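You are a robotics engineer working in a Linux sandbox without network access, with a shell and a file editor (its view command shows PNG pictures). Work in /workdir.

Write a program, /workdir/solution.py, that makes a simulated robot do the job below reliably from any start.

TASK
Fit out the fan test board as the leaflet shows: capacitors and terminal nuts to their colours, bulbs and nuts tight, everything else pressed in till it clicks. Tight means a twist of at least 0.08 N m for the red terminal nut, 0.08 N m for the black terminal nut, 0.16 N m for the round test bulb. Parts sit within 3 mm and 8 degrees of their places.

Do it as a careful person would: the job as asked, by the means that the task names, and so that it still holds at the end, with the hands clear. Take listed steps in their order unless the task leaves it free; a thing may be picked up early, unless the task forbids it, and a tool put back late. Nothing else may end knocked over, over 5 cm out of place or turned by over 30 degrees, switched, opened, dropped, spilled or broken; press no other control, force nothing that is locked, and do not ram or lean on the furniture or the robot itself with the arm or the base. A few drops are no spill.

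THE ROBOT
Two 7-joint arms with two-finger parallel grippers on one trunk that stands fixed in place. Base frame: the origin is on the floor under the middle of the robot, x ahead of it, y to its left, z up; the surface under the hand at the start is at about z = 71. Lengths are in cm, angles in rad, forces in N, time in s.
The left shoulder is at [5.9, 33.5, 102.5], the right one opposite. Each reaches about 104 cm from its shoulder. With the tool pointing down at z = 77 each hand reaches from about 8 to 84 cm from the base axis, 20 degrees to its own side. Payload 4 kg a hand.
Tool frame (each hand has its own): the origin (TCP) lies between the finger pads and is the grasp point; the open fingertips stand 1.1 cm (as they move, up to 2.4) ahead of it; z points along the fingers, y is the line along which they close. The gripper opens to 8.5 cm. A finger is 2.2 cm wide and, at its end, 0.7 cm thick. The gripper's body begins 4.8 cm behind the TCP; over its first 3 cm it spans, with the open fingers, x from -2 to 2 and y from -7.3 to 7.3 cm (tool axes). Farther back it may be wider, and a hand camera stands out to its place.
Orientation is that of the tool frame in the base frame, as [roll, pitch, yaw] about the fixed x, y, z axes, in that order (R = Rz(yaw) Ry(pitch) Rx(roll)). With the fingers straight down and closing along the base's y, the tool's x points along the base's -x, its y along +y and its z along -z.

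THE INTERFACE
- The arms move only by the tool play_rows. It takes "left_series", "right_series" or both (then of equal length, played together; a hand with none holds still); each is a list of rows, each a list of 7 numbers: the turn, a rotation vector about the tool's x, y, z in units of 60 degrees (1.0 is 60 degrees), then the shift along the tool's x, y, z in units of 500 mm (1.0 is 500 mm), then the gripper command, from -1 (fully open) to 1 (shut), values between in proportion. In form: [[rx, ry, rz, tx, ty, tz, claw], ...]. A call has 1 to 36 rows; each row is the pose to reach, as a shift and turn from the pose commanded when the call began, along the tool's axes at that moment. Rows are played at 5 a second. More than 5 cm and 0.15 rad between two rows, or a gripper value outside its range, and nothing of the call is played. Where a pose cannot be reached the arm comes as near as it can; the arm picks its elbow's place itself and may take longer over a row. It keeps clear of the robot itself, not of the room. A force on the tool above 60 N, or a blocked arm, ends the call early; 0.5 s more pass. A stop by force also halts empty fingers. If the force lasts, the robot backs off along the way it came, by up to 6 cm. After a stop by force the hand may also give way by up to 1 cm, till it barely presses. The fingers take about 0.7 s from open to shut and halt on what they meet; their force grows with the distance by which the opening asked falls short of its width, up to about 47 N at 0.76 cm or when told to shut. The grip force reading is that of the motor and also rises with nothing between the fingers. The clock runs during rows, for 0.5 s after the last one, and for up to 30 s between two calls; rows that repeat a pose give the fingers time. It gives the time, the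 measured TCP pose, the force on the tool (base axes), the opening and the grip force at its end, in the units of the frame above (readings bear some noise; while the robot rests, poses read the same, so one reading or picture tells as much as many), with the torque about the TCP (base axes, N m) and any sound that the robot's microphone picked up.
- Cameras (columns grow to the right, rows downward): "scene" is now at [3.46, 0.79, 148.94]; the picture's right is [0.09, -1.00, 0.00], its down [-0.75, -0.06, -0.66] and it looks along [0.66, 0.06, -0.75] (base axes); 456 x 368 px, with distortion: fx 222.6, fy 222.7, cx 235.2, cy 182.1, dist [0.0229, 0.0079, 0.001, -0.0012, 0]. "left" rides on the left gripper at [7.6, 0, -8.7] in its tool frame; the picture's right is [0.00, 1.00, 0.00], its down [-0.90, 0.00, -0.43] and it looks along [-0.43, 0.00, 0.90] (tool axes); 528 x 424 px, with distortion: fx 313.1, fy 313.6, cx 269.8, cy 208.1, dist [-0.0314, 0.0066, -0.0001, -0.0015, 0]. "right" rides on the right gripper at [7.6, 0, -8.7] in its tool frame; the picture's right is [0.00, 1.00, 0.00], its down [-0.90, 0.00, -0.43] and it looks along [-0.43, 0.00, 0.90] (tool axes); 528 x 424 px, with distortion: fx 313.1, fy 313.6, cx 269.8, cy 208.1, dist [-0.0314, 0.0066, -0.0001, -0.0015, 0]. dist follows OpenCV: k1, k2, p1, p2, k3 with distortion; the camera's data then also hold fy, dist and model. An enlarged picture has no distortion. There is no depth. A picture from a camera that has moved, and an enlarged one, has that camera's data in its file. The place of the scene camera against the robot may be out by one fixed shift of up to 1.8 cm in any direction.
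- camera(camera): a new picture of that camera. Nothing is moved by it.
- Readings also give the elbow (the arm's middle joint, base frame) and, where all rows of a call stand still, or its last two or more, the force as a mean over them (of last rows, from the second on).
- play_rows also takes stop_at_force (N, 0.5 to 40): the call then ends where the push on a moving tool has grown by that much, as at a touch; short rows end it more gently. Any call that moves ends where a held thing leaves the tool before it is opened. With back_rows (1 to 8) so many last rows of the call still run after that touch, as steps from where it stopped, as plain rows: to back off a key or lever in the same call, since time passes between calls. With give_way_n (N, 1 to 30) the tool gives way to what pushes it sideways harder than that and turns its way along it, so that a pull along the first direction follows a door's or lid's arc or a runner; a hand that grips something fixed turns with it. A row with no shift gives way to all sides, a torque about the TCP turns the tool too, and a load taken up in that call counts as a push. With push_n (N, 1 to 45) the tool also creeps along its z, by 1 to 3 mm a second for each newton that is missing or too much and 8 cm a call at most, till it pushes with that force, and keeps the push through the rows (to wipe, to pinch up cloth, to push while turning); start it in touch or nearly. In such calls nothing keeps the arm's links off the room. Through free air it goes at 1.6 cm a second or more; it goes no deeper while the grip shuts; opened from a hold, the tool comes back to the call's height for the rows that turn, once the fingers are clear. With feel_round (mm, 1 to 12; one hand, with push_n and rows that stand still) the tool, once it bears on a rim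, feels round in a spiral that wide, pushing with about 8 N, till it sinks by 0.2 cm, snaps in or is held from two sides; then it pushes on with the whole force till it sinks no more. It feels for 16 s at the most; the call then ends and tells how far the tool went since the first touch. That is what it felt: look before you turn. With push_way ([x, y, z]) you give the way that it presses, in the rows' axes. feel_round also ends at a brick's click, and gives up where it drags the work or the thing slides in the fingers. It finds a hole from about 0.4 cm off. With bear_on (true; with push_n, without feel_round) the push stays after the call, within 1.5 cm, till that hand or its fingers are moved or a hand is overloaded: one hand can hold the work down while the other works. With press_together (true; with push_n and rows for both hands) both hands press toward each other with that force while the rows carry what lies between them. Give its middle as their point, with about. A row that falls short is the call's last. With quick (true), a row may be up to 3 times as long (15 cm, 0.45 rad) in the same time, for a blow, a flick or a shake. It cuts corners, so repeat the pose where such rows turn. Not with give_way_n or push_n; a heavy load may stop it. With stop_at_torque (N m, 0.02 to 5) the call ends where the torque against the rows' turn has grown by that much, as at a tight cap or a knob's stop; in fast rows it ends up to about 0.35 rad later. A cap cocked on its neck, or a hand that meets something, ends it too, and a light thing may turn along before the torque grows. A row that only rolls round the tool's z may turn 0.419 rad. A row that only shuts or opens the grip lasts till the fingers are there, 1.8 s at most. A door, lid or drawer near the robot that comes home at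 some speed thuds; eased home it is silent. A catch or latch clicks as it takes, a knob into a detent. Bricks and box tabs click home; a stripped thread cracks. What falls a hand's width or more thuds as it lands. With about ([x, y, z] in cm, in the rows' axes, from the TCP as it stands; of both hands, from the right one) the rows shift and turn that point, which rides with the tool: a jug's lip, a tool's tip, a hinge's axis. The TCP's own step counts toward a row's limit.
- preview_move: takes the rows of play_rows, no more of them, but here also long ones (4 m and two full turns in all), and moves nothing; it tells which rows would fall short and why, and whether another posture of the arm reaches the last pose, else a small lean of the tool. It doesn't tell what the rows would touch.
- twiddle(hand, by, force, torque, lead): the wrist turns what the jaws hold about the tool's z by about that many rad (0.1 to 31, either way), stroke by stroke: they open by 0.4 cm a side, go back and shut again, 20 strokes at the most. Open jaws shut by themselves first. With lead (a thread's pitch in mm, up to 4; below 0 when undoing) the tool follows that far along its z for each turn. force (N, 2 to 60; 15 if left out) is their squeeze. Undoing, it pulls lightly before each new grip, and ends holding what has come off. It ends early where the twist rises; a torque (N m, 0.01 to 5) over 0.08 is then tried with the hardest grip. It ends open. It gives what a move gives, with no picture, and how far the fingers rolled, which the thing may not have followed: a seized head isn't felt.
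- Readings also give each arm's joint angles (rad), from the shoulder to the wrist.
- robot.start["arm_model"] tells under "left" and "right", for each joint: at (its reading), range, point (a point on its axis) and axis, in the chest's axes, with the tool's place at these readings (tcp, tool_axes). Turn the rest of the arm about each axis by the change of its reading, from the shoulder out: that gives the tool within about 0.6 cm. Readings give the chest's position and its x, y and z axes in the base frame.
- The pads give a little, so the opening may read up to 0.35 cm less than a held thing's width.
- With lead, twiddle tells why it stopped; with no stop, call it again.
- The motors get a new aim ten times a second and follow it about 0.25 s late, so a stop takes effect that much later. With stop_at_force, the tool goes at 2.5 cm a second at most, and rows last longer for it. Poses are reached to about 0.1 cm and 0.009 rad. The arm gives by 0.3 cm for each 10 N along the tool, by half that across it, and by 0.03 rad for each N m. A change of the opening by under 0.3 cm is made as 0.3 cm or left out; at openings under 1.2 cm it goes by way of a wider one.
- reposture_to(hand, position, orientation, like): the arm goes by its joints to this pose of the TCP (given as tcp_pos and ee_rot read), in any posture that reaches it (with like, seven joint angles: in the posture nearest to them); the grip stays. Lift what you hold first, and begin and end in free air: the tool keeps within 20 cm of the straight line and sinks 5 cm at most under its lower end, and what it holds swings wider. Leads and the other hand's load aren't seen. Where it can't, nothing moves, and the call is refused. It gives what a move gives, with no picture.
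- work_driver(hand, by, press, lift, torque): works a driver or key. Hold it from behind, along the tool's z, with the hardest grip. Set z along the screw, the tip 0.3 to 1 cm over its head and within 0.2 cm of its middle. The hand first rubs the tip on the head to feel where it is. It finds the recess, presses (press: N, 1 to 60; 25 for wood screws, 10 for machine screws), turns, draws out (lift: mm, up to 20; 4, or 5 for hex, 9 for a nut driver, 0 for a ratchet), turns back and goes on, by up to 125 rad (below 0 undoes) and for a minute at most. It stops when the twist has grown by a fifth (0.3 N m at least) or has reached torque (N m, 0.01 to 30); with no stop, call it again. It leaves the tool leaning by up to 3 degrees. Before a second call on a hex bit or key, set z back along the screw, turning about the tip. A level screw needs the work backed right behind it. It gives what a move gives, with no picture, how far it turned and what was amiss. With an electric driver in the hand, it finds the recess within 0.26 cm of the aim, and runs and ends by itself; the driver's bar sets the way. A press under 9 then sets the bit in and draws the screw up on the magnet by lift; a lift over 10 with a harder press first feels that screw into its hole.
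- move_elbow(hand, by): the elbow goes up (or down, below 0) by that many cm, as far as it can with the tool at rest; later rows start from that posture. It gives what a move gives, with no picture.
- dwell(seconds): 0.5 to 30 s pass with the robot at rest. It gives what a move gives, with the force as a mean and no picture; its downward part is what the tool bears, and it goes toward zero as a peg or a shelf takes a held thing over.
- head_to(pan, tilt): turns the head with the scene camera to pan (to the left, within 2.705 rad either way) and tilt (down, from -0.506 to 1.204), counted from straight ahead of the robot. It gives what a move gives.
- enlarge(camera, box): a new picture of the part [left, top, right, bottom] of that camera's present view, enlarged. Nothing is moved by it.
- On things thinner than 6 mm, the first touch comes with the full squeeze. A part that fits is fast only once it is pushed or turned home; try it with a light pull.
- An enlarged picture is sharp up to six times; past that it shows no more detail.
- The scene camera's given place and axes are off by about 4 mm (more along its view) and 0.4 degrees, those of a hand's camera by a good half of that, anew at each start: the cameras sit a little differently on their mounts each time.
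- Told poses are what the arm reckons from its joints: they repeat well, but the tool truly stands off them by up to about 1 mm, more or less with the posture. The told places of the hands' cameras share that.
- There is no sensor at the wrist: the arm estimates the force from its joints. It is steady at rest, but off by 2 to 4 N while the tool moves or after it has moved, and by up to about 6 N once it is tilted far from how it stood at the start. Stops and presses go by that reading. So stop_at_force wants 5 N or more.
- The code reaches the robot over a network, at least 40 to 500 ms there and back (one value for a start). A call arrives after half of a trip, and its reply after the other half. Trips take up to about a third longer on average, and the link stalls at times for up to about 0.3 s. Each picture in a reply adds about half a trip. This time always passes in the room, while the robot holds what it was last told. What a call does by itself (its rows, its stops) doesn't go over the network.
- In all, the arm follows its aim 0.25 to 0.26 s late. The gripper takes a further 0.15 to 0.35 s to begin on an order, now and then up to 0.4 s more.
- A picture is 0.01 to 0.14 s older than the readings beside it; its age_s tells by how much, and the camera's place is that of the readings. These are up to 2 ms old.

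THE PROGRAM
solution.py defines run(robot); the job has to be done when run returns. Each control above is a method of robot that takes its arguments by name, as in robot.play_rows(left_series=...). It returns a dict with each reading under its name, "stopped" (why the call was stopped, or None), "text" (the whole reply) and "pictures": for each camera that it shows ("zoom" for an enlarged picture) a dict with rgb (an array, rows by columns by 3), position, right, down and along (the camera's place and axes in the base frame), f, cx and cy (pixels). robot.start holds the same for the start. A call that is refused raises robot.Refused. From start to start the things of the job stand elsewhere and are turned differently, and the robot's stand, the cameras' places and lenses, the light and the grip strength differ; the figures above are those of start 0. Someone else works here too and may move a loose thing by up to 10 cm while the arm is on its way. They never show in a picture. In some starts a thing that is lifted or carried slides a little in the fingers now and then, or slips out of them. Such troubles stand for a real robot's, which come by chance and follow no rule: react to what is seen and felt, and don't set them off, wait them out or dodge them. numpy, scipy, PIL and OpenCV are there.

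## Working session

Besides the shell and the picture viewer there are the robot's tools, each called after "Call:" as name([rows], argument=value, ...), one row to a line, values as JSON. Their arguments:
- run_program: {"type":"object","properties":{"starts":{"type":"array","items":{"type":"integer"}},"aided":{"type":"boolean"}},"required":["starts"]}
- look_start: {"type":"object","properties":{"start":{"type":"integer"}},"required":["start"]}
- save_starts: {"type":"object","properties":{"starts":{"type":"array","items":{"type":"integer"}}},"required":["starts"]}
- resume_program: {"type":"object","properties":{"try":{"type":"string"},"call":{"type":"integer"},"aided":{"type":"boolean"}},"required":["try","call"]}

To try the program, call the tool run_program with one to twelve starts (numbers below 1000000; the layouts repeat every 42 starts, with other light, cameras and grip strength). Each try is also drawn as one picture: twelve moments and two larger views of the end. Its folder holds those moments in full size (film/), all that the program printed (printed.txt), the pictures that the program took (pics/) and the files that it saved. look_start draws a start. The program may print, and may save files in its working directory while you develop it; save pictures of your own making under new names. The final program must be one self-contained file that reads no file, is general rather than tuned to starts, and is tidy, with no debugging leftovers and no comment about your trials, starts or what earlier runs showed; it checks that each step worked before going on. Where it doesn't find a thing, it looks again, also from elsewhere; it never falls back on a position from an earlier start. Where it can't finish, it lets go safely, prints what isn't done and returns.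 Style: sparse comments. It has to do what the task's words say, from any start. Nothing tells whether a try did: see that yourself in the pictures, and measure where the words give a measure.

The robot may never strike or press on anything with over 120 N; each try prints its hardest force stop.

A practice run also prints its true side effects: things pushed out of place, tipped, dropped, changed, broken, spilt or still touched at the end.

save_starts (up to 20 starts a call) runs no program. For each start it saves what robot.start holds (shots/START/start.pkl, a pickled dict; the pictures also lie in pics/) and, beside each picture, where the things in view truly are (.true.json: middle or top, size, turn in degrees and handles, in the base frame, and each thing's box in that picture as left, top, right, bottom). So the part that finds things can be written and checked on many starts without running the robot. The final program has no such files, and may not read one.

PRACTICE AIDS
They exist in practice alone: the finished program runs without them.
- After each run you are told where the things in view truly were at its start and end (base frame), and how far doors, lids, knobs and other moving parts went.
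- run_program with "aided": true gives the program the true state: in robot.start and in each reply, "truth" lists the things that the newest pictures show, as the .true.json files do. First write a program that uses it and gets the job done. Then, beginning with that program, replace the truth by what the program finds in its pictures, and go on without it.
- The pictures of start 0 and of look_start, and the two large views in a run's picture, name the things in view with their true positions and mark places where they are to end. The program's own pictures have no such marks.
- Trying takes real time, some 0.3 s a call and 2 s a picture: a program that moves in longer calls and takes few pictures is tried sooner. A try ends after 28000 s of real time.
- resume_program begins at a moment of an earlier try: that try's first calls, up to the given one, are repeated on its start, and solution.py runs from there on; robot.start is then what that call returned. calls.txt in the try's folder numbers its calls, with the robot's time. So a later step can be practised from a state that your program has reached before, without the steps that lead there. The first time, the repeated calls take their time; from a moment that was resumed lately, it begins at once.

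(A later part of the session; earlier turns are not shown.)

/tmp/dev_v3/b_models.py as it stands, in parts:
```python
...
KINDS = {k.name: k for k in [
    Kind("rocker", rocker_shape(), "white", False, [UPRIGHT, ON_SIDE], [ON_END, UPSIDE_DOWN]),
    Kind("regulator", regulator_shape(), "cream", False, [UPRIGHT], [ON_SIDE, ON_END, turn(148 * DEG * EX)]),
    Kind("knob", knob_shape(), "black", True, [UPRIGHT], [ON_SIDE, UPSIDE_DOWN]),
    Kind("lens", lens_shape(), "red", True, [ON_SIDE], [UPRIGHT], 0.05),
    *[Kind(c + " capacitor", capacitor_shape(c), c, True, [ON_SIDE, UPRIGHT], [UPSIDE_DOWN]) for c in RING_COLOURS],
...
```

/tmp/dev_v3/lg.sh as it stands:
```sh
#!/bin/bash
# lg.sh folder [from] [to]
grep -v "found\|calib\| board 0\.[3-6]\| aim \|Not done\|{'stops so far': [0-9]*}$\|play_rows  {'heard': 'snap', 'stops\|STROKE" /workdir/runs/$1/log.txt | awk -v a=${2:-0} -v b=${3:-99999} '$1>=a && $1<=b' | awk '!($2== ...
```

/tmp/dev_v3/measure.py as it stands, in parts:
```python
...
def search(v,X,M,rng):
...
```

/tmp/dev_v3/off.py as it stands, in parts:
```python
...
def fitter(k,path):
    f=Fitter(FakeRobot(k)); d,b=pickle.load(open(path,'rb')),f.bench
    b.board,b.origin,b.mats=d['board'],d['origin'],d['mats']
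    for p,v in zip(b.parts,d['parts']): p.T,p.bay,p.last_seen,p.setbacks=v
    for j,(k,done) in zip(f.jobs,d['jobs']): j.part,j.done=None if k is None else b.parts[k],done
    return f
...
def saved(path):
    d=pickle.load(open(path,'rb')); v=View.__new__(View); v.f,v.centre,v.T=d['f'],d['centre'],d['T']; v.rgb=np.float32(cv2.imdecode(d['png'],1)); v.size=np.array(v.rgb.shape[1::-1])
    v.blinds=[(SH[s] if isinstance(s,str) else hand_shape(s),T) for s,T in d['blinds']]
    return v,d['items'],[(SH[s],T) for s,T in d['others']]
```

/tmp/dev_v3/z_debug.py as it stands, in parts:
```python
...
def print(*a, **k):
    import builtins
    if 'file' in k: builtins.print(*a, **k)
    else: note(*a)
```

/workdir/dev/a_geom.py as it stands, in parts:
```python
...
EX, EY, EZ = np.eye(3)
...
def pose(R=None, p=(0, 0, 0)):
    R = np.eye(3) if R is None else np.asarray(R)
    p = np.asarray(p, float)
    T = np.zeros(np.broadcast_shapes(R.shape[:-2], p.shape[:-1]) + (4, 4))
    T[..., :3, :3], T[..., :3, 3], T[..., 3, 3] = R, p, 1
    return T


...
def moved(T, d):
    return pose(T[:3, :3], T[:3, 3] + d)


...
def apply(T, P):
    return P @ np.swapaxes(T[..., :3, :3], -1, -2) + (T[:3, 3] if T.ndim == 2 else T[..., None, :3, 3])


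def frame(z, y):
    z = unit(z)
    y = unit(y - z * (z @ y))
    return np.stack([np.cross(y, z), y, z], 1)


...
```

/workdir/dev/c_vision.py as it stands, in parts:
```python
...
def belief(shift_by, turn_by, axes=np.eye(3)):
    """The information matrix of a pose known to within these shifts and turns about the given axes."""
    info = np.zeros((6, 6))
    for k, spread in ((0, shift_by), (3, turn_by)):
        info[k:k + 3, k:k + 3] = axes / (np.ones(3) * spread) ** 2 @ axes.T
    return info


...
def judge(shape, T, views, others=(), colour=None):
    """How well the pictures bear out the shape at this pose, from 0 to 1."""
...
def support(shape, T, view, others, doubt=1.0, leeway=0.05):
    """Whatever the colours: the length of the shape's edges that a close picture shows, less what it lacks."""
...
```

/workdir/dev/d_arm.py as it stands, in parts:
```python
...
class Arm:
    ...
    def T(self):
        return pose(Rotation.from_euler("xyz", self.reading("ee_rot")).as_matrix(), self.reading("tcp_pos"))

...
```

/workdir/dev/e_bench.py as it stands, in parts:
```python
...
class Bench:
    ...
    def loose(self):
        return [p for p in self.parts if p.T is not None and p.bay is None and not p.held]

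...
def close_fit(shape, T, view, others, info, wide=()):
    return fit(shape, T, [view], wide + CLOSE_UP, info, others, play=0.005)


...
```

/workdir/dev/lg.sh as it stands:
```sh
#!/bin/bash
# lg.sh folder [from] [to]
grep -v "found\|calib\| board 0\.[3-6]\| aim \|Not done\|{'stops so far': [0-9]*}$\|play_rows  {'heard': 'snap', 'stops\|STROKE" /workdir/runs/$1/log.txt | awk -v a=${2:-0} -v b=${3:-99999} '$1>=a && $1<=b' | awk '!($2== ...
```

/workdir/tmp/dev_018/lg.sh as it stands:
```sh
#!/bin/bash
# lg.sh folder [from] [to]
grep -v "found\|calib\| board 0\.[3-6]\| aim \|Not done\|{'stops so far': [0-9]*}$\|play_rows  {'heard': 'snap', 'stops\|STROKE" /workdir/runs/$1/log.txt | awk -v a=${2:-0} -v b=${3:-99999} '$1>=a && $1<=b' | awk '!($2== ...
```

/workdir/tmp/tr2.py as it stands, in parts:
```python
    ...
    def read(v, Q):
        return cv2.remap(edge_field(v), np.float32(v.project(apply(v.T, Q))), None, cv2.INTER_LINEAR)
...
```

View /workdir/runs/022_start50/film.png

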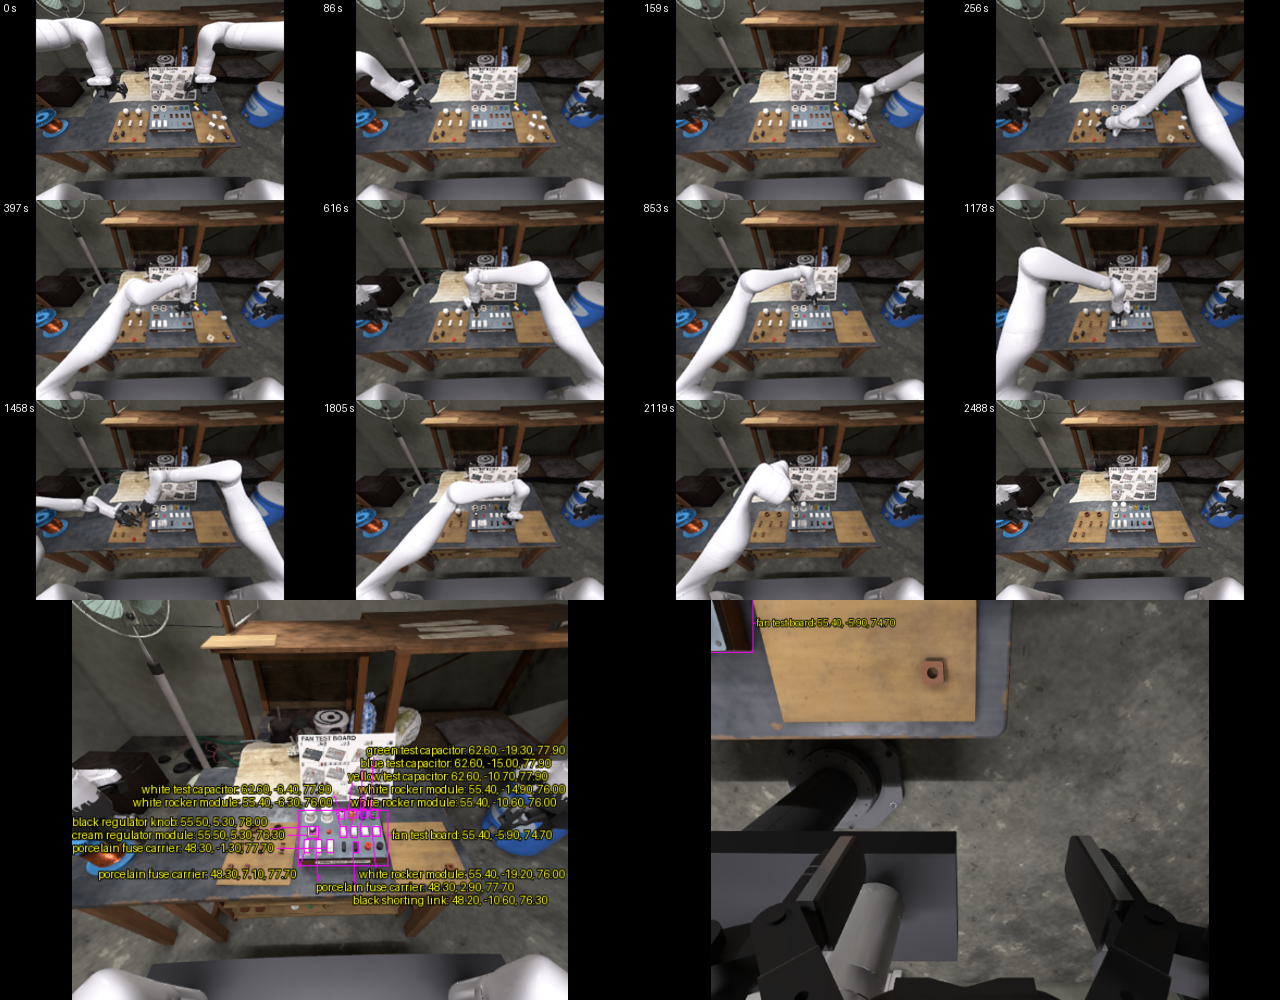

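```bash
cd /workdir && cat tmp/raw.py; python3 - <<'E'
import cv2,numpy as np
d='runs/022_start50/dbg/'
fs='1082.8_124_pick 1090.8_125_hand 1096.7_126_hand 1099.7_128_hand 1111.5_130_hand 1119.0_131_board 1140.6_134_inspect 1167.2_139_board 1230.8_149_inspect'.split()
ims=[cv2.resize(cv2.imread(d+f+'.jpg'),(480,386)) for f in fs]
cv2.imwrite('tmp/a.png',np.vstack([np.hstack(ims[i:i+3]) for i in (0,3,6)]))
E
awk '$1>=1082 && $1<=1127' runs/022_start50/mycalls.txt | cut -c1-200; awk '$1>=1082 && $1<=1127' runs/022_start50/log.txt | sed 's/  */ /g'
```

```text
import sys,pickle,cv2,numpy as np,os
cols=int(sys.argv[1]); sc=float(sys.argv[2]); ims=[]
for f in sys.argv[3:]:
    d=pickle.load(open(f,'rb')); im=cv2.imdecode(d['png'],1)[...,::-1].copy(); im=cv2.resize(im,(int(528*sc),int(424*sc)),interpolation=cv2.INTER_CUBIC)
    cv2.putText(im,os.path.basename(f)[:6],(4,14),0,.5,(0,255,255),1); ims.append(im)
while len(ims)%cols: ims.append(ims[0]*0)
cv2.imwrite('/workdir/tmp/a.png',np.vstack([np.hstack(ims[k:k+cols]) for k in range(0,len(ims),cols)]))
 1082.8 play_rows {'left_series': 16} p [51.39, 32.87, 81.02] F [1.0, -0.3, 1.3] M [0.07, 0.16, -0.12] w 5.6 0.1 q [-0.375, 0.74, -0.607, 1.791, 0.604, 0.801, 1.065]  
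 1085.2 play_rows {'left_series': 4} p [51.41, 32.98, 78.43] F [-0.8, -1.9, 1.7] M [0.27, -0.06, -0.09] w 5.6 0.0 q [-0.236, 0.771, -0.496, 1.801, 0.696, 0.778, 0.923]  
 1086.7 play_rows {'left_series': 3, 'stop_at_force': 8} p [51.4, 33.06, 77.38] F [-0.5, -1.3, 0.9] M [0.29, 0.04, -0.12] w 5.6 0.1 q [-0.234, 0.789, -0.485, 1.813, 0.714, 0.745, 0.916]  
 1088.9 play_rows {'left_series': 6, 'stop_at_force': 8} p [51.44, 32.9, 75.51] F [1.1, -1.1, 1.4] M [0.09, 0.21, -0.13] w 5.6 0.1 q [-0.213, 0.822, -0.457, 1.819, 0.742, 0.705, 0.887]  
 1090.8 play_rows {'left_series': 1} p [51.48, 32.9, 75.58] F [1.2, -1.0, 1.5] M [0.09, 0.21, -0.11] w 4.61 36.6 q [-0.215, 0.82, -0.457, 1.819, 0.742, 0.707, 0.887]  
 1093.5 play_rows {'left_series': 4} p [51.42, 32.9, 77.76] F [-0.2, -0.6, 0.5] M [0.15, 0.0, -0.33] w 4.61 36.4 q [-0.234, 0.78, -0.487, 1.812, 0.707, 0.752, 0.92]  
 1096.7 play_rows {'left_series': 11} p [48.33, 2.67, 83.28] F [0.1, 0.7, 0.7] M [0.08, 0.05, -0.1] w 4.61 37.0 q [-0.026, 0.81, -0.752, 1.726, 0.377, 0.62, 0.768]  
 1099.7 play_rows {'left_series': 4, 'stop_at_force': 8} p [48.16, 2.81, 81.66] F [1.2, 0.1, 0.7] M [0.24, 0.24, -0.2] w 4.61 36.7 q [-0.012, 0.822, -0.726, 1.758, 0.403, 0.56, 0.763]  
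 1102.0 play_rows {'left_series': 1} p [48.21, 2.75, 81.41] F [1.3, 0.2, 0.6] M [0.05, 0.27, -0.2] w 4.61 36.6 q [-0.016, 0.834, -0.728, 1.751, 0.396, 0.565, 0.763]  
 1103.1 play_rows {'left_series': 1} p [48.24, 2.79, 81.14] F [1.2, -0.8, 0.8] M [0.17, 0.27, -0.14] w 4.61 36.8 q [-0.014, 0.84, -0.724, 1.751, 0.4, 0.56, 0.764]  
 1106.6 play_rows {'left_series': 13, 'stop_at_force': 8} p [48.22, 2.75, 79.75] F [-0.4, -0.7, 1.6] M [-0.02, 0.08, -0.05] w 4.61 36.4 q [-0.003, 0.86, -0.705, 1.763, 0.415, 0.522, 0.763]  
 1109.1 play_rows {'left_series': 8, 'push_n': 26, 'push_way': [-0.34, 0.0, 0.94], 'give_way_n': 3} p [48.23, 2.71, 79.7] F [-3.3, 0.1, 23.2] M [-0.06, -0.15, 0.09] w 4.61 37.5 q [0.003, 0.86, -0.7, 1
 1111.5 play_rows {'left_series': 8, 'push_n': 3, 'push_way': [-0.34, 0.0, 0.94], 'give_way_n': 3} p [48.11, 2.72, 79.72] F [1.6, -3.2, 2.3] M [0.07, -0.07, -0.22] w 4.61 36.4 q [-0.003, 0.866, -0.709
 1113.7 play_rows {'left_series': 1} p [48.02, 2.85, 79.63] F [0.5, -0.7, 1.1] M [0.16, 0.03, -0.19] w 5.28 0.1 q [-0.01, 0.874, -0.717, 1.745, 0.408, 0.557, 0.78]  
 1115.5 play_rows {'left_series': 4} p [48.08, 2.83, 81.83] F [0.4, -0.7, 0.0] M [0.11, 0.28, -0.27] w 5.28 0.1 q [-0.026, 0.84, -0.747, 1.73, 0.386, 0.607, 0.787]  
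 1116.7 play_rows {'left_series': 1} p [48.07, 2.84, 82.01] F [0.4, -0.8, -0.4] M [0.13, 0.21, -0.33] w 5.28 0.0 q [-0.028, 0.836, -0.749, 1.728, 0.384, 0.611, 0.789]  
 1119.0 play_rows {'left_series': 7} p [48.15, 2.76, 86.91] F [0.2, -0.6, 0.7] M [-0.01, 0.11, -0.27] w 4.0 0.0 q [0.29, 0.745, -0.578, 1.494, 0.452, 1.035, 0.583]  
 1122.3 play_rows {'left_series': 9, 'stop_at_force': 8} p [48.26, 2.95, 82.34] F [-0.4, 0.7, 0.4] M [-0.16, 0.02, -0.18] w 0.0 29.4 q [0.304, 0.808, -0.545, 1.538, 0.49, 0.935, 0.565]  
 1124.8 play_rows {'left_series': 8, 'stop_at_force': 8} p [48.25, 2.9, 80.83] F [-0.6, -1.4, 1.4] M [0.15, -0.01, -0.18] w 0.0 30.0 q [0.304, 0.833, -0.536, 1.546, 0.497, 0.902, 0.564]  
 1126.7 play_rows {'left_series': 5} p [48.19, 2.94, 86.91] F [0.5, -0.3, -0.1] M [0.02, 0.14, -0.22] w 0.0 30.1 q [0.281, 0.745, -0.579, 1.494, 0.442, 1.035, 0.607]  
 1082.8 sees 0.46 [0.14 0.09]
 1090.8 in hand 0.19 new 6 [0.8 7.9] [-0.73 0. 0.31] [ 0. -19.9 0. ] SLID
 1093.5 > insert left 1.4 w 4.6 (array([48.2, 2.7, 79.8]), 'tilt', 20) 0.5
 1096.7 in hand 0.32 None 0 [0.62 0.62] [12.7] [ 0.01 -0. 0.05] [-0. 0.1 0. ] 
 1096.7 board 0.66 [-0.02 -0.03 0. ] -0.1
 1099.7 in hand 0.43 None 0 [0.66 0.66] [14.9] [-0. -0. -0.] [ 0. 0.1 -0. ] 
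 1099.7 board 0.61 [ 0.02 0.03 -0.02] 0.1
 1103.1 aim [ 0.04 0.02 -0.02] 0.3
 1106.6 TOUCH fuse -1.16 of 1.1 [ 0.02 -0.02]
 1109.1 PUSHED fuse [ 0.04 -0.06 -0.11] 0.24 False [-3.3 0.1 23.2]
 1111.5 in hand 0.37 touched 0 [0.63 0.63] [16.] [-0.01 -0. -0.02] [-0. -0.1 -0. ] 
 1119.0 board 0.64 [0.02 0.11 0.04] 0.1
 1124.8 thumb touches -0.91 expected 0.0
 1126.7 SETBACK the fuse is not in its place
```

View /workdir/tmp/a.png

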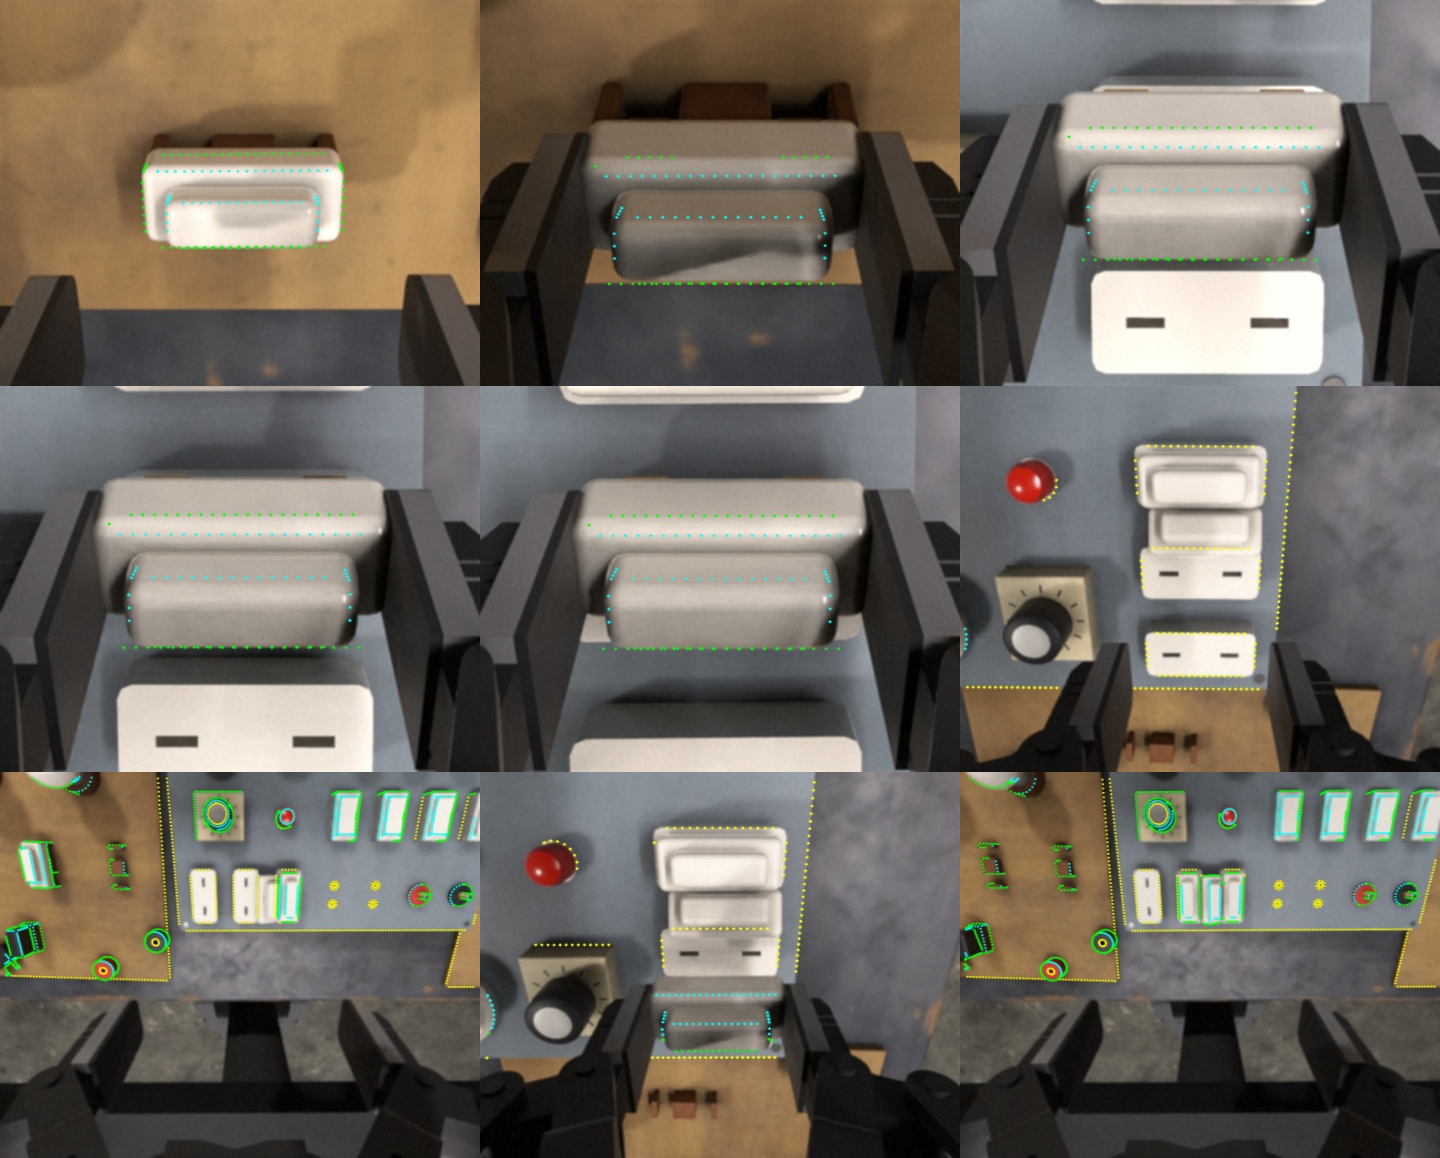

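```bash
cd /workdir && cat dev/off.py; cat tmp/err.py | head -40; ls tmp | head -80 | tr '\n' ' '
```

```text
"""offline Fitter from a state file: F=fitter(start,'runs/.../stateNN.pkl')"""
import os; os.environ['PARTS']='a_geom b_models c_vision d_arm e_bench f_plan g_job'
exec(open('/workdir/dev/lib.py').read())
def note(*a): print(*a)
class FakeRobot:
    Refused=KeyError
    def __init__(s,k): s.start=pickle.load(open(f'/workdir/shots/{k%42}/start.pkl','rb'))
def fitter(k,path):
    f=Fitter(FakeRobot(k)); d,b=pickle.load(open(path,'rb')),f.bench
    b.board,b.origin,b.mats=d['board'],d['origin'],d['mats']
    for p,v in zip(b.parts,d['parts']): p.T,p.bay,p.last_seen,p.setbacks=v
    for j,(k,done) in zip(f.jobs,d['jobs']): j.part,j.done=None if k is None else b.parts[k],done
    return f
SH={k.name:k.shape for k in KINDS.values()}; SH.update(board=BOARD,leaflet=LEAFLET,**MATS)
def saved(path):
    d=pickle.load(open(path,'rb')); v=View.__new__(View); v.f,v.centre,v.T=d['f'],d['centre'],d['T']; v.rgb=np.float32(cv2.imdecode(d['png'],1)); v.size=np.array(v.rgb.shape[1::-1])
    v.blinds=[(SH[s] if isinstance(s,str) else hand_shape(s),T) for s,T in d['blinds']]
    return v,d['items'],[(SH[s],T) for s,T in d['others']]
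exec(open('/workdir/dev/off.py').read())
import glob,collections
rows=collections.defaultdict(list); shown=0
for run in sorted(glob.glob(f'/workdir/runs/{sys.argv[1]}_start*')):
    last=None
    for p in sorted(glob.glob(run+'/dbg/*.pkl')):
        tag=p.split('_')[-1][:-4]
        if tag not in('hand','pick','taker'): continue
        d=pickle.load(open(p,'rb')); name,T=d['items'][0]; tool=d['blinds'][0][1]
        if not shown and d['truth']: print(d['truth'][:2]); shown=1
        kind=tag if tag!='hand' else ('first' if last=='pick' else 'firstT' if last=='taker' else 'later'); last=tag
        c=apply(T,SH[name].middle)
        tr=[np.array(t['centre']) for t in d['truth'] or [] if NAMES.get(t.get('name'))==name]
        if not tr: continue
        e=min((c-t for t in tr),key=np.linalg.norm)
        if np.linalg.norm(e)>1.5: continue
        rows[name.split()[-1],kind].append((e@tool[:3,:3],run[-2:].strip('t'),p.split('/')[-1][:6],e))
for k in sorted(rows):
    E=np.array([r[0] for r in rows[k]]); print(k,len(E),'med',np.median(E,0),'sd',E.std(0),'worst',[(r[1],r[2],r[0].round(2).tolist()) for r in sorted(rows[k],key=lambda r:-np.linalg.norm(r[0]-np.median(E,0)))[:2]])
pickle.dump(dict(rows),open('/workdir/tmp/errs.pkl','wb'))
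a.png b.png b1.py b2.py b3.py bulbs.pkl cand0.pkl cand1.pkl col.py dev_015 dev_018 err.py errs.pkl exp.py exp1.py f.txt feat.pkl g2.py hand.py held.py m1.py m2.py mb.py mh.py mp.py n1.py o1.txt o2.txt ov.py pairs.pkl pairs.py pairs2.py raw.py rawf0.pkl rawf1.pkl res.pkl res0.pkl res1.pkl sel.txt solution_015.py surv.py t1.py t10.py t11.py t12.py t13.py t14.py t15.py t16.py t17.py t2.py t3.py t4.py t5.py t6.py t7.py t8.py t9.py tr.py tr2.py u1.py u2.py u3.py u4.py v0.py v1.py v10.py v11.py v2.py v3.py v4.py v5.py v6.py v7.py v8.py v9.py w1.py w2.py 
```

```bash
cd /workdir && cat > tmp/x1.py <<'E'
exec(open('/workdir/dev/off.py').read())
d='runs/022_start50/dbg/'
F=fitter(50,d+'state12.pkl')
kind=KINDS['fuse']; shape=kind.shape
vp,it,others=saved(d+'1082.8_124_pick.pkl'); Tp=it[0][1]
v,it,others=saved(d+'1090.8_125_hand.pkl'); Th=it[0][1]
surv=min((p.T for p in F.bench.loose() if p.kind is kind),key=lambda T:np.linalg.norm(T[:3,3]-Tp[:3,3]))
e=lambda T:Rotation.from_matrix(T[:3,:3]).as_euler('xyz',degrees=True).round(1)
for n,T in(('survey',surv),('pick',Tp),('hand',Th)): print(n,apply(T,shape.middle).round(2),e(T))
tool=v.blinds[0][1]; axes=tool[:3,:3]
up=pose(frame(EZ,Tp[:3,1]),surv[:3,3]); up=moved(up,np.array([51.5,33.0,73.7])-apply(up,shape.middle))
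for n,T in(('survey',surv),('pick',Tp),('hand',Th),('true',up)):
    U=close_fit(shape,T,v,others,belief((0.1, 0.06, 0.15), (0.015, 0.025, 0.015), axes))
    W=close_fit(shape,T,v,others,belief((0.4, 0.06, 0.4), (0.015, 0.25, 0.015), axes),(0.45,0.3))
    print(n,round(support(shape,T,v,others),1),'| tight',round(support(shape,U,v,others),1),apply(U,shape.middle).round(2),e(U),'| loose',round(support(shape,W,v,others),1),apply(W,shape.middle).round(2),e(W),'| pick view',round(support(shape,T,vp,others),1), round(judge(shape,T,[vp],others,kind.colour),2))
print(v.rgb[160,260],v.rgb[100,260],v.rgb[240,260])
E
python3 tmp/x1.py; grep -h "in hand.* new" runs/022_start*/log.txt | grep SLID | sed 's/  */ /g'
```

```text
survey [51.44 33.07 73.86] [ 1.8 -0.4 -2.2]
pick [51.41 33.21 73.85] [ -7.2   0.1 178.1]
hand [51.53 33.97 73.63] [-27.    0.2 177.9]
survey -0.0 | tight 11.0 [51.44 33.04 73.83] [ 1.6 -0.4 -2.2] | loose 12.7 [51.44 33.01 73.86] [ 1.1 -0.4 -2.3] | pick view 9.6 0.45
pick -2.7 | tight 1.2 [51.4  33.2  73.81] [ -7.3   0.1 178.1] | loose 11.6 [51.4  33.11 73.76] [ -0.1   0.1 178.1] | pick view 5.6 0.46
hand 15.1 | tight 15.3 [51.53 33.97 73.62] [-27.    0.2 177.9] | loose 15.6 [51.53 34.   73.6 ] [-27.    0.2 177.9] | pick view -6.2 0.18
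true -2.7 | tight 9.1 [51.5  33.04 73.79] [  0.1   0.  178.1] | loose 11.7 [51.5  33.1  73.69] [  4.7  -0.  178.1] | pick view -3.7 0.17
[129. 109.  91.] [43. 21.  9.] [117.  98.  83.]
 149.8 in hand 0.3 new 6 [ 6.5 16.3] [-0.12 0.02 0.06] [ 0.1 -7.1 -0.1] SLID
 364.0 in hand 0.35 new 6 [ 2.2 12.9] [ 0.15 -0. 0.25] [-0. 0.3 0. ] SLID
 191.1 in hand 0.17 new 6 [ 6.9 18.9] [-0.26 0.01 0.28] [-0. -4.8 0.1] SLID
 258.9 in hand 0.65 new 6 [ 8.4 17.3] [-0.18 0.04 0.18] [-0.5 -0.3 0.4] SLID
 367.5 in hand 0.41 new 6 [ 8. 17.6] [-0.13 0.01 0.18] [ 0.1 -0. -0.1] SLID
 1090.8 in hand 0.19 new 6 [0.8 7.9] [-0.73 0. 0.31] [ 0. -19.9 0. ] SLID
 2102.1 in hand 0.35 new 6 [ 3.4 10.9] [-0.27 0.02 0.32] [ 0.2 -0. -0.1] SLID
 274.6 in hand 0.19 new 6 [2.6 8.1] [-0.11 0.02 0.18] [-0. 0.9 0.1] SLID
 427.2 in hand 0.42 new 6 [ 6.1 15.8] [-0.16 -0.01 0.2 ] [ 0.1 0.2 -0.1] SLID
 458.9 in hand 0.38 new 6 [ 3.3 14.4] [-0.17 0.05 0.2 ] [ 0.1 -0.5 0.3] SLID
 691.5 in hand 0.53 new 6 [19.3 29.5] [0.06 0.04 0.16] [0.3 2.4 0.2] SLID
 936.8 in hand 0.2 new 6 [ 8.7 11.4] [ 0.01 0.01 -0.04] [ 0.2 179.8 0. ] SLID
 201.8 in hand 0.6 new 6 [ 4.7 16. ] [-0.18 0.06 0.22] [-0.3 0.6 0.5] SLID
 292.4 in hand 0.32 new 6 [ 5.8 15.9] [-0.16 0. 0.18] [-0.1 2.9 0.2] SLID
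 486.9 in hand 0.32 new 6 [ 4.6 13.6] [-0.23 0.04 0.23] [0.1 0.2 0.2] SLID
 551.8 in hand 0.36 new 6 [ 4.4 16. ] [-0.18 0.01 0.32] [-0.1 0.2 0. ] SLID
 687.1 in hand 0.58 new 6 [ 9.7 18.9] [-0.13 0.05 0.32] [-0.2 1.9 0. ] SLID
 617.0 in hand 0.58 new 6 [0.9 4.1] [-0.02 0.02 0.07] [ 0. -4.2 -0. ] SLID
 1000.9 in hand 0.19 new 6 [3.2 8.6] [0.04 0. 0.19] [ 0.1 8.2 -0.1] SLID
 1255.8 in hand 0.46 new 6 [-0.1 2.7] [-0.01 0.02 0.27] [ 0. -6.2 0.1] SLID
 171.8 in hand 0.33 new 6 [ 5.3 12.7] [-0.19 0.02 0.28] [0.1 0.4 0. ] SLID
 1980.5 in hand 0.54 new 6 [ 8.6 16.9] [-0.02 -0.01 0.18] [ 0.7 -0.1 -0.4] SLID
 631.3 in hand 0.4 new 6 [-0.1 5.2] [-0.08 -0.01 0.12] [ 0. -4.4 -0.1] SLID
 264.2 in hand 0.13 new 6 [0.3 6.2] [ 0.24 -0. -0.28] [-0. -6.4 -0. ] SLID
 402.2 in hand 0.35 new 6 [13.7 16.8] [0.04 0.02 0.25] [0.2 0.4 0.1] SLID
 722.6 in hand 0.4 new 6 [28.9 30.1] [0.15 0.03 0.12] [0. 0.3 0. ] SLID
 918.4 in hand 0.71 new 6 [19.8 26.3] [0. 0.04 0.28] [-0. 4.5 -0. ] SLID
 945.4 in hand 0.65 new 6 [13.6 19.9] [ 0.21 0.01 -0.12] [-0.4 2.5 -0.1] SLID
 1948.4 in hand 0.4 new 6 [-15.3 4.1] [0.16 0.18 0.67] [-3.6 0. 2.1] SLID
 606.4 in hand 0.39 new 6 [ 8.2 19.1] [ 0.17 0.02 -0.19] [ 0. -1.2 0. ] SLID
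 802.0 in hand 0.87 new 6 [21. 22.] [0.08 0.04 0.16] [ 0.2 -0.8 0.1] SLID
```

```bash
cd /workdir && cat runs/02[12]_start*/log.txt | python3 -c "
import sys,re,collections,numpy as np
T=collections.defaultdict(list);P=collections.defaultdict(list);last=None
for l in sys.stdin:
    m=re.search(r'TOUCH (?:\w+ )?(\w+) (-?[\d.]+) of ([\d.]+)',l)
    if m: T[m[1]].append(round(float(m[2])+float(m[3]),2))
    m=re.search(r'PUSHED (?:\w+ )?(\w+) \[\s*(\S+)\s+(\S+)\s+(\S+?)\s*\] (\S+) (\w+)',l)
    if m: P[m[1],m[6]].append(float(m[4]))
for k in T: print('touch above home',k,len(T[k]),np.percentile(T[k],[0,5,25,50,75,95,100]).round(2),sorted(T[k])[:5])
for k in sorted(P): print('pushed',k,len(P[k]),np.percentile(P[k],[0,5,25,50,75,95,100]).round(2),sorted(P[k])[:5])
"; echo; W=150 dev/lg.sh 022_start55 1883 2050; echo; W=150 dev/lg.sh 022_start52 880 1060; echo;  W=150 dev/lg.sh 022_start57 1834 2050
```

```text
touch above home rocker 86 [0.43 0.48 0.65 0.7  0.8  1.12 1.26] [0.43, 0.45, 0.47, 0.47, 0.48]
touch above home regulator 21 [0.39 0.41 0.61 0.64 0.68 0.73 0.77] [0.39, 0.41, 0.42, 0.45, 0.49]
touch above home knob 21 [0.11 0.13 0.16 0.21 0.3  1.05 1.06] [0.11, 0.13, 0.15, 0.15, 0.16]
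touch above home lens 21 [0.04 0.1  0.16 0.23 0.27 0.3  0.31] [0.04, 0.1, 0.11, 0.12, 0.12]
touch above home capacitor 86 [0.4  0.48 0.58 0.89 0.97 1.35 1.44] [0.4, 0.42, 0.42, 0.44, 0.48]
touch above home fuse 68 [-0.06  0.53  0.62  0.92  1.18  1.33  1.51] [-0.06, 0.5, 0.52, 0.53, 0.53]
touch above home link 42 [0.01 0.04 0.07 0.12 0.15 1.1  1.21] [0.01, 0.04, 0.04, 0.04, 0.04]
touch above home nut 42 [0.63 0.65 0.69 0.72 0.74 1.2  1.42] [0.63, 0.64, 0.65, 0.66, 0.67]
touch above home bulb 42 [0.87 0.88 0.91 0.94 0.97 1.   1.03] [0.87, 0.87, 0.88, 0.88, 0.89]
pushed ('capacitor', 'False') 18 [0.25 0.27 0.35 0.38 0.42 0.47 0.5 ] [0.25, 0.27, 0.34, 0.34, 0.35]
pushed ('capacitor', 'True') 66 [-0.23 -0.07 -0.03  0.02  0.06  0.11  0.25] [-0.23, -0.09, -0.08, -0.07, -0.07]
pushed ('fuse', 'False') 4 [-0.11 -0.09 -0.03  0.16  0.38  0.52  0.55] [-0.11, 0.0, 0.32, 0.55]
pushed ('fuse', 'True') 60 [-0.09 -0.06  0.01  0.04  0.1   0.16  0.22] [-0.09, -0.08, -0.06, -0.06, -0.04]
pushed ('knob', 'False') 12 [-0.02  0.03  0.09  0.11  0.15  0.2   0.23] [-0.02, 0.07, 0.09, 0.09, 0.09]
pushed ('knob', 'True') 9 [-0.03 -0.03 -0.02  0.01  0.07  0.08  0.08] [-0.03, -0.02, -0.02, -0.01, 0.01]
pushed ('lens', 'True') 17 [-0.11 -0.02  0.09  0.12  0.16  0.19  0.19] [-0.11, -0.0, 0.01, 0.05, 0.09]
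pushed ('link', 'False') 22 [-0.13  0.01  0.03  0.08  0.11  0.13  0.19] [-0.13, 0.01, 0.02, 0.02, 0.03]
pushed ('link', 'True') 20 [-0.15 -0.11 -0.04 -0.01  0.03  0.04  0.05] [-0.15, -0.11, -0.1, -0.08, -0.05]
pushed ('regulator', 'False') 8 [0.06 0.07 0.2  0.29 0.32 0.35 0.35] [0.06, 0.1, 0.23, 0.26, 0.31]
pushed ('regulator', 'True') 13 [-0.18 -0.17 -0.15 -0.12 -0.11 -0.1  -0.09] [-0.18, -0.16, -0.16, -0.15, -0.14]
pushed ('rocker', 'False') 52 [0.06 0.24 0.28 0.32 0.36 0.46 0.54] [0.06, 0.23, 0.24, 0.24, 0.25]
pushed ('rocker', 'True') 32 [-0.23 -0.19 -0.12 -0.1  -0.03  0.06  0.13] [-0.23, -0.21, -0.17, -0.16, -0.14]

 1883.3 SCREWED bulb 18.2 True
 1885.0 ===== 19 bulb at (7.2, 12.2) on the board cpu 118 real 2697
 1885.0 > pick right 4.4 w 2.6 ([54.8, 17.1, 74.6]), 'tilt', 12) 0.5
 1896.1 sees 0.66 [0.15 0.03]
 1904.1 > hand over left 4.1 w 4.5 0.5
 1908.8 in hand 0.36 None 0.5 [0.04 0.08] [-6.6 3.2] [ 0.73 -0.01 -1.68] [ 0. -1.8 -0. ] SLID
 1908.8 > hand over left 4.2 w 4.5 0.5
 1912.3 in hand 0.27 None 0.5 [0.08 0.15] [-8.1 1.9] [-0.71 0.02 -0.24] [-0. -1.3 0.1] SLID
 1912.3 > hand over left 4.1 w 4.5 0.5
 1914.3 in hand 0.24 None 0.5 [0.58 0.67] [2.4 2.7] [ 0. 0. -0.] [-0. -0. 0.] SLID
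 1923.2 taker sees 0.08 [ 0.01 -0.08 0. ]
 1928.3 BAD WIDTH 3.89 4.5
 1936.2 SETBACK the left hand missed the bulb
 1937.0 > hand over left 6.7 w 4.5 0.5
 1938.5 in hand 0.24 failed 0.5 [0.62 0.72] [ 1.3 -4.5 1.7] [ 0. -0. -0.] [ 0. -0. -0.] SLID
 1947.5 taker sees 0.08 [ 0.01 -0.13 0.01]
 1952.5 BAD WIDTH 3.89 4.5
 1960.5 SETBACK the left hand missed the bulb
 1981.8 inspect [ 60.55 -25.27 71.01] missing []
 1981.8 > pick left 6.1 w 4.5 ([ 58.7, -25.2, 74.6]), 'tilt', 32) 0.5
 1993.4 sees 0.55 [0.06 0.02]
 2001.7 > insert left 5.6 w 4.5 ([77. , 11.3, 82.3]), 'tilt', 45) 0.5
 2008.4 board 0.73 [ 0.1 -0.03 0.02] -1.0
 2017.4 TOUCH bulb -1.12 of 2.15 [-0.04 0. ]
 2021.6 THREAD 0.24 height -1.13 [0.05 0.02]
 2022.9 PULL rose 0.01 [-0.1 -1.4 -4.2]
 2026.9 turn left -5.76 -7.33 2.49 15
 2035.3 board 0.74 [-0.15 0.03 -0.04] -0.7

 895.3 thumb touches 0.38 expected 0.36
 897.6 THUMB blue capacitor right -15 35 [ 0.22 -0.17 0.09] True [-2.8 -2.4 32.8]
 901.3 ===== 10 green capacitor at (7.2, -13.3) on the board cpu 98 real 1266
 901.3 ways [(8.5, 'green capacitor'), (7.7, 'green capacitor')]
 901.3 > shift right 3.2 w 4.6 ([ 84.7, -53.6, 73.9]), 'tilt', 30) 0.5
 907.4 sees 0.65 [0.18 0.08]
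 915.9 > set down right 1.4 w 4.6 ([ 62.9, -43. , 74.6]), 'tilt', 0) 0.5
 925.3 ways [(6.8, 'green capacitor'), (5.0, 'green capacitor')]
 925.3 > shift right 0.5 w 2.4 ([ 62.5, -43.4, 74.3]), 'tilt', 0) 0.5
 930.1 FAITH green capacitor 1.15 -1.73
 930.1 sees 0.47 [0.12 0.04]
 936.8 FAITH green capacitor -1.15 -2.3
 936.8 in hand 0.2 new 6 [ 8.7 11.4] [ 0.01 0.01 -0.04] [ 0.2 179.8 0. ] SLID
 939.0 > set down right 0.3 w 2.4 ([ 62.7, -43.4, 74.2]), 'tilt', 0) 0.5
 947.7 ways [(6.8, 'green capacitor'), (5.0, 'green capacitor')]
 947.7 > shift right 0.5 w 2.4 ([ 62.3, -42.7, 74.3]), 'tilt', 0) 0.5
 950.3 sees 0.39 [0.07 0.01]
 958.8 > set down right 0.6 w 2.4 ([52.3, 0.3, 73.6]), 'tilt', 0) 0.5
 970.0 > pick left 3.8 w 2.4 ([53.1, -0.9, 73.9]), 'tilt', 15) 0.5
 981.0 sees 0.71 [0.49 0.01]
 981.0 > pick left 3.8 w 2.4 ([52.8, -1.3, 73.9]), 'tilt', 14) 0.5
 984.8 sees 0.7 [0.03 0. ]
 993.0 > hand over right 3.4 w 2.4 0.5
 1007.2 taker sees 0.75 [ 0.06 -0.09 0.04]
 1020.6 > insert right 0.8 w 2.4 ([ 77.5, -24.5, 80.6]), 'tilt', 15) 0.5
 1032.4 TOUCH green capacitor -0.38 of 1.3 [ 0.01 -0.04]
 1049.7 ! right play_rows {'the right tool went since the first touch': [-0.12, 0.0, -0.47]}
 1051.9 FELT -0.83 [-0.1 -0.03]
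 1054.5 PUSHED green capacitor [-0. -0.06 0.34] 0.5 False [-2.4 -0.1 24.6]

 1834.5 SCREWED bulb 18.55 True
 1836.3 ===== 19 bulb at (7.2, 12.2) on the board cpu 107 real 2634
 1836.3 ways [(8.1, 'bulb'), (5.2, 'bulb')]
 1836.3 > shift left 0.7 w 4.5 ([64.2, 28.5, 74.9]), 'tilt', 15) 0.5
 1843.2 sees 0.67 [0.1 0.02]
 1851.7 > set down left 0.2 w 4.5 ([57.7, 22.4, 75.1]), 'tilt', 4) 0.5
 1862.9 > pick right 5.9 w 2.6 ([59.2, 18.8, 74.8]), 'tilt', 15) 0.5
 1873.3 sees 0.59 [0.55 0.05]
 1873.3 > pick right 5.9 w 2.6 ([58.9, 18.5, 74.8]), 'tilt', 16) 0.5
 1875.9 sees 0.6 [0.03 0. ]
 1884.1 > hand over left 5.3 w 4.5 0.5
 1886.1 ! right play_rows stopped in row 6 (right hand): the held thing left the tool; the commanded pose is now the measured one 
 1886.1 SETBACK the bulb slipped
 1901.5 inspect [58.83 6.61 71. ] missing []
 1901.5 ways [(10.7, 'bulb'), (inf, 'bulb')]
 1901.5 > pick left 10.7 w 4.5 ([64.1, 13.5, 75.3]), 'tilt', 32) 0.5
 1909.4 sees 0.76 [0.04 0.05]
 1919.4 > hand over right 7.6 w 2.6 0.5
 1940.2 taker sees 0.48 [-0.06 0.14 -0.04]
 1955.7 > hand over left 5.3 w 4.5 0.5
 1966.5 taker sees 0.52 [-0.08 0.02 -0.01]
 1980.5 in hand 0.54 new 6 [ 8.6 16.9] [-0.02 -0.01 0.18] [ 0.7 -0.1 -0.4] SLID
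 1980.5 > insert left 2.2 w 4.5 ([77.1, 5.9, 82.5]), 'tilt', 30) 0.5
 1996.8 TOUCH bulb -1.18 of 2.15 [0.01 0. ]
 2002.0 THREAD 0.83 height -1.23 [0.03 0.07]
 2003.4 PULL rose 0.0 [ 2.6 -5. -2.3]
 2007.9 turn left -6.02 -7.33 3.34 15
 2016.2 board 0.77 [-0.15 -0.04 -0.03] -0.1
```

```bash
cd /workdir && cat > tmp/sh.py <<'E'
import cv2,numpy as np,sys,glob
run,a,b=sys.argv[1],float(sys.argv[2]),float(sys.argv[3]); cols=int(sys.argv[4]) if len(sys.argv)>4 else 4
fs=[f for f in sorted(glob.glob(f'/workdir/runs/{run}/dbg/*.jpg')) if a<=float(f.split('/')[-1][:6])<=b and (len(sys.argv)<6 or any(t in f for t in sys.argv[5].split(',')))]
ims=[]
for f in fs:
    im=cv2.resize(cv2.imread(f),(400,321),interpolation=cv2.INTER_AREA); cv2.putText(im,f.split('/')[-1][:-4],(4,14),0,.5,(0,255,255),1); ims.append(im)
while len(ims)%cols: ims.append(ims[0]*0)
cv2.imwrite('/workdir/tmp/a.png',np.vstack([np.hstack(ims[k:k+cols]) for k in range(0,len(ims),cols)]))
E
python3 tmp/sh.py 022_start55 1890 1950; awk '$1>=1896 && $1<=1937' runs/022_start55/mycalls.txt | cut -c1-170
```

```text
 1896.1 play_rows {'right_series': 23} p [55.36, 16.01, 80.15] F [-1.3, 0.7, 0.8] M [-0.09, -0.4, 0.06] w 3.57 0.0 q [0.6, 1.129, -0.269, 0.805, 0.042, 1.152, -1.911]  
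 1897.4 play_rows {'right_series': 3} p [54.72, 17.16, 78.32] F [0.2, 0.6, 0.3] M [0.13, -0.05, 0.28] w 3.57 0.2 q [0.635, 1.166, -0.255, 0.773, 0.054, 1.15, -1.918]  
 1899.5 play_rows {'right_series': 4, 'stop_at_force': 8} p [54.7, 17.26, 76.45] F [0.1, 2.1, -0.4] M [-0.25, -0.15, -0.01] w 3.57 0.1 q [0.637, 1.189, -0.251, 0.784, 0.0
 1901.2 play_rows {'right_series': 6, 'stop_at_force': 8} p [54.75, 17.28, 74.61] F [-2.5, 0.5, 1.0] M [-0.24, -0.37, 0.02] w 3.57 0.0 q [0.637, 1.215, -0.248, 0.785, 0.0
 1902.4 play_rows {'right_series': 1} p [54.74, 17.29, 74.61] F [-2.4, 0.5, 1.1] M [-0.24, -0.37, 0.03] w 2.56 38.7 q [0.637, 1.215, -0.246, 0.785, 0.051, 1.089, -1.909] 
 1904.1 play_rows {'right_series': 4} p [54.79, 17.25, 76.85] F [-1.4, 1.5, -0.6] M [-0.27, -0.2, -0.09] w 2.56 38.6 q [0.639, 1.185, -0.246, 0.777, 0.047, 1.127, -1.913]
 1908.8 play_rows {'right_series': 19} p [63.76, -25.89, 79.58] F [0.3, 3.9, -1.8] M [0.62, -0.06, 0.09] w 2.56 38.6 q [-0.845, 1.724, -1.117, 1.122, -0.157, 1.148, 0.326
 1912.3 play_rows {'right_series': 12} p [68.91, -24.97, 78.37] F [-0.1, 3.4, -0.7] M [-0.01, -0.03, -0.19] w 2.56 38.9 q [-0.616, 1.271, -0.709, 1.279, -0.38, 0.803, -0.
 1914.3 play_rows {'right_series': 4} p [69.19, -25.23, 77.63] F [-0.3, 3.5, -2.2] M [0.2, -0.2, -0.22] w 2.56 39.4 q [-0.611, 1.281, -0.696, 1.269, -0.386, 0.799, -0.775
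 1919.5 play_rows {'left_series': 20} p [65.0, -12.13, 89.07] F [2.3, 3.3, 1.6] M [-0.29, -0.16, -0.28] w 5.48 0.0 q [0.237, 0.93, -0.264, 1.384, -1.176, 0.567, -0.791]  
 1923.2 play_rows {'left_series': 4, 'stop_at_force': 10} p [66.86, -18.2, 84.46] F [0.7, 3.3, 2.6] M [0.02, -0.29, 0.0] w 5.48 0.1 q [0.347, 1.08, -0.241, 1.201, -1.166,
 1925.2 play_rows {'left_series': 7, 'stop_at_force': 8} p [67.39, -20.59, 82.53] F [1.1, 2.7, 1.4] M [-0.23, -0.2, 0.08] w 5.48 0.0 q [0.389, 1.14, -0.23, 1.126, -1.161,
 1927.2 play_rows {'left_series': 7, 'stop_at_force': 8} p [67.84, -22.08, 81.3] F [1.0, 3.0, 2.3] M [-0.14, -0.2, -0.07] w 5.48 0.1 q [0.419, 1.178, -0.216, 1.072, -1.15
 1928.3 play_rows {'left_series': 1} p [67.85, -22.06, 81.3] F [1.5, 3.5, 1.8] M [-0.25, -0.14, -0.1] w 3.89 0.1 q [0.422, 1.178, -0.208, 1.065, -1.148, 0.517, -0.922]  
 1929.3 play_rows {'left_series': 1} p [67.86, -22.06, 81.42] F [1.2, 2.9, 2.4] M [-0.13, -0.15, -0.13] w 5.08 0.0 q [0.422, 1.176, -0.206, 1.065, -1.148, 0.518, -0.923] 
 1931.4 play_rows {'left_series': 8} p [65.3, -12.76, 88.52] F [0.8, 1.6, 0.7] M [-0.18, -0.3, 0.04] w 5.08 0.0 q [0.244, 0.949, -0.272, 1.363, -1.166, 0.559, -0.798]  
 1936.2 play_rows {'left_series': 20} p [35.84, 47.85, 101.97] F [0.9, -0.1, -0.9] M [0.06, -0.15, 0.05] w 5.08 0.2 q [-0.538, 0.098, -0.08, 1.845, 0.01, 1.196, 0.456]  
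 1937.0 play_rows {'right_series': 1} p [69.22, -25.21, 77.63] F [-0.1, 2.8, -1.3] M [0.08, -0.04, -0.04] w 2.56 38.8 q [-0.609, 1.281, -0.696, 1.267, -0.386, 0.801, -0.7
```

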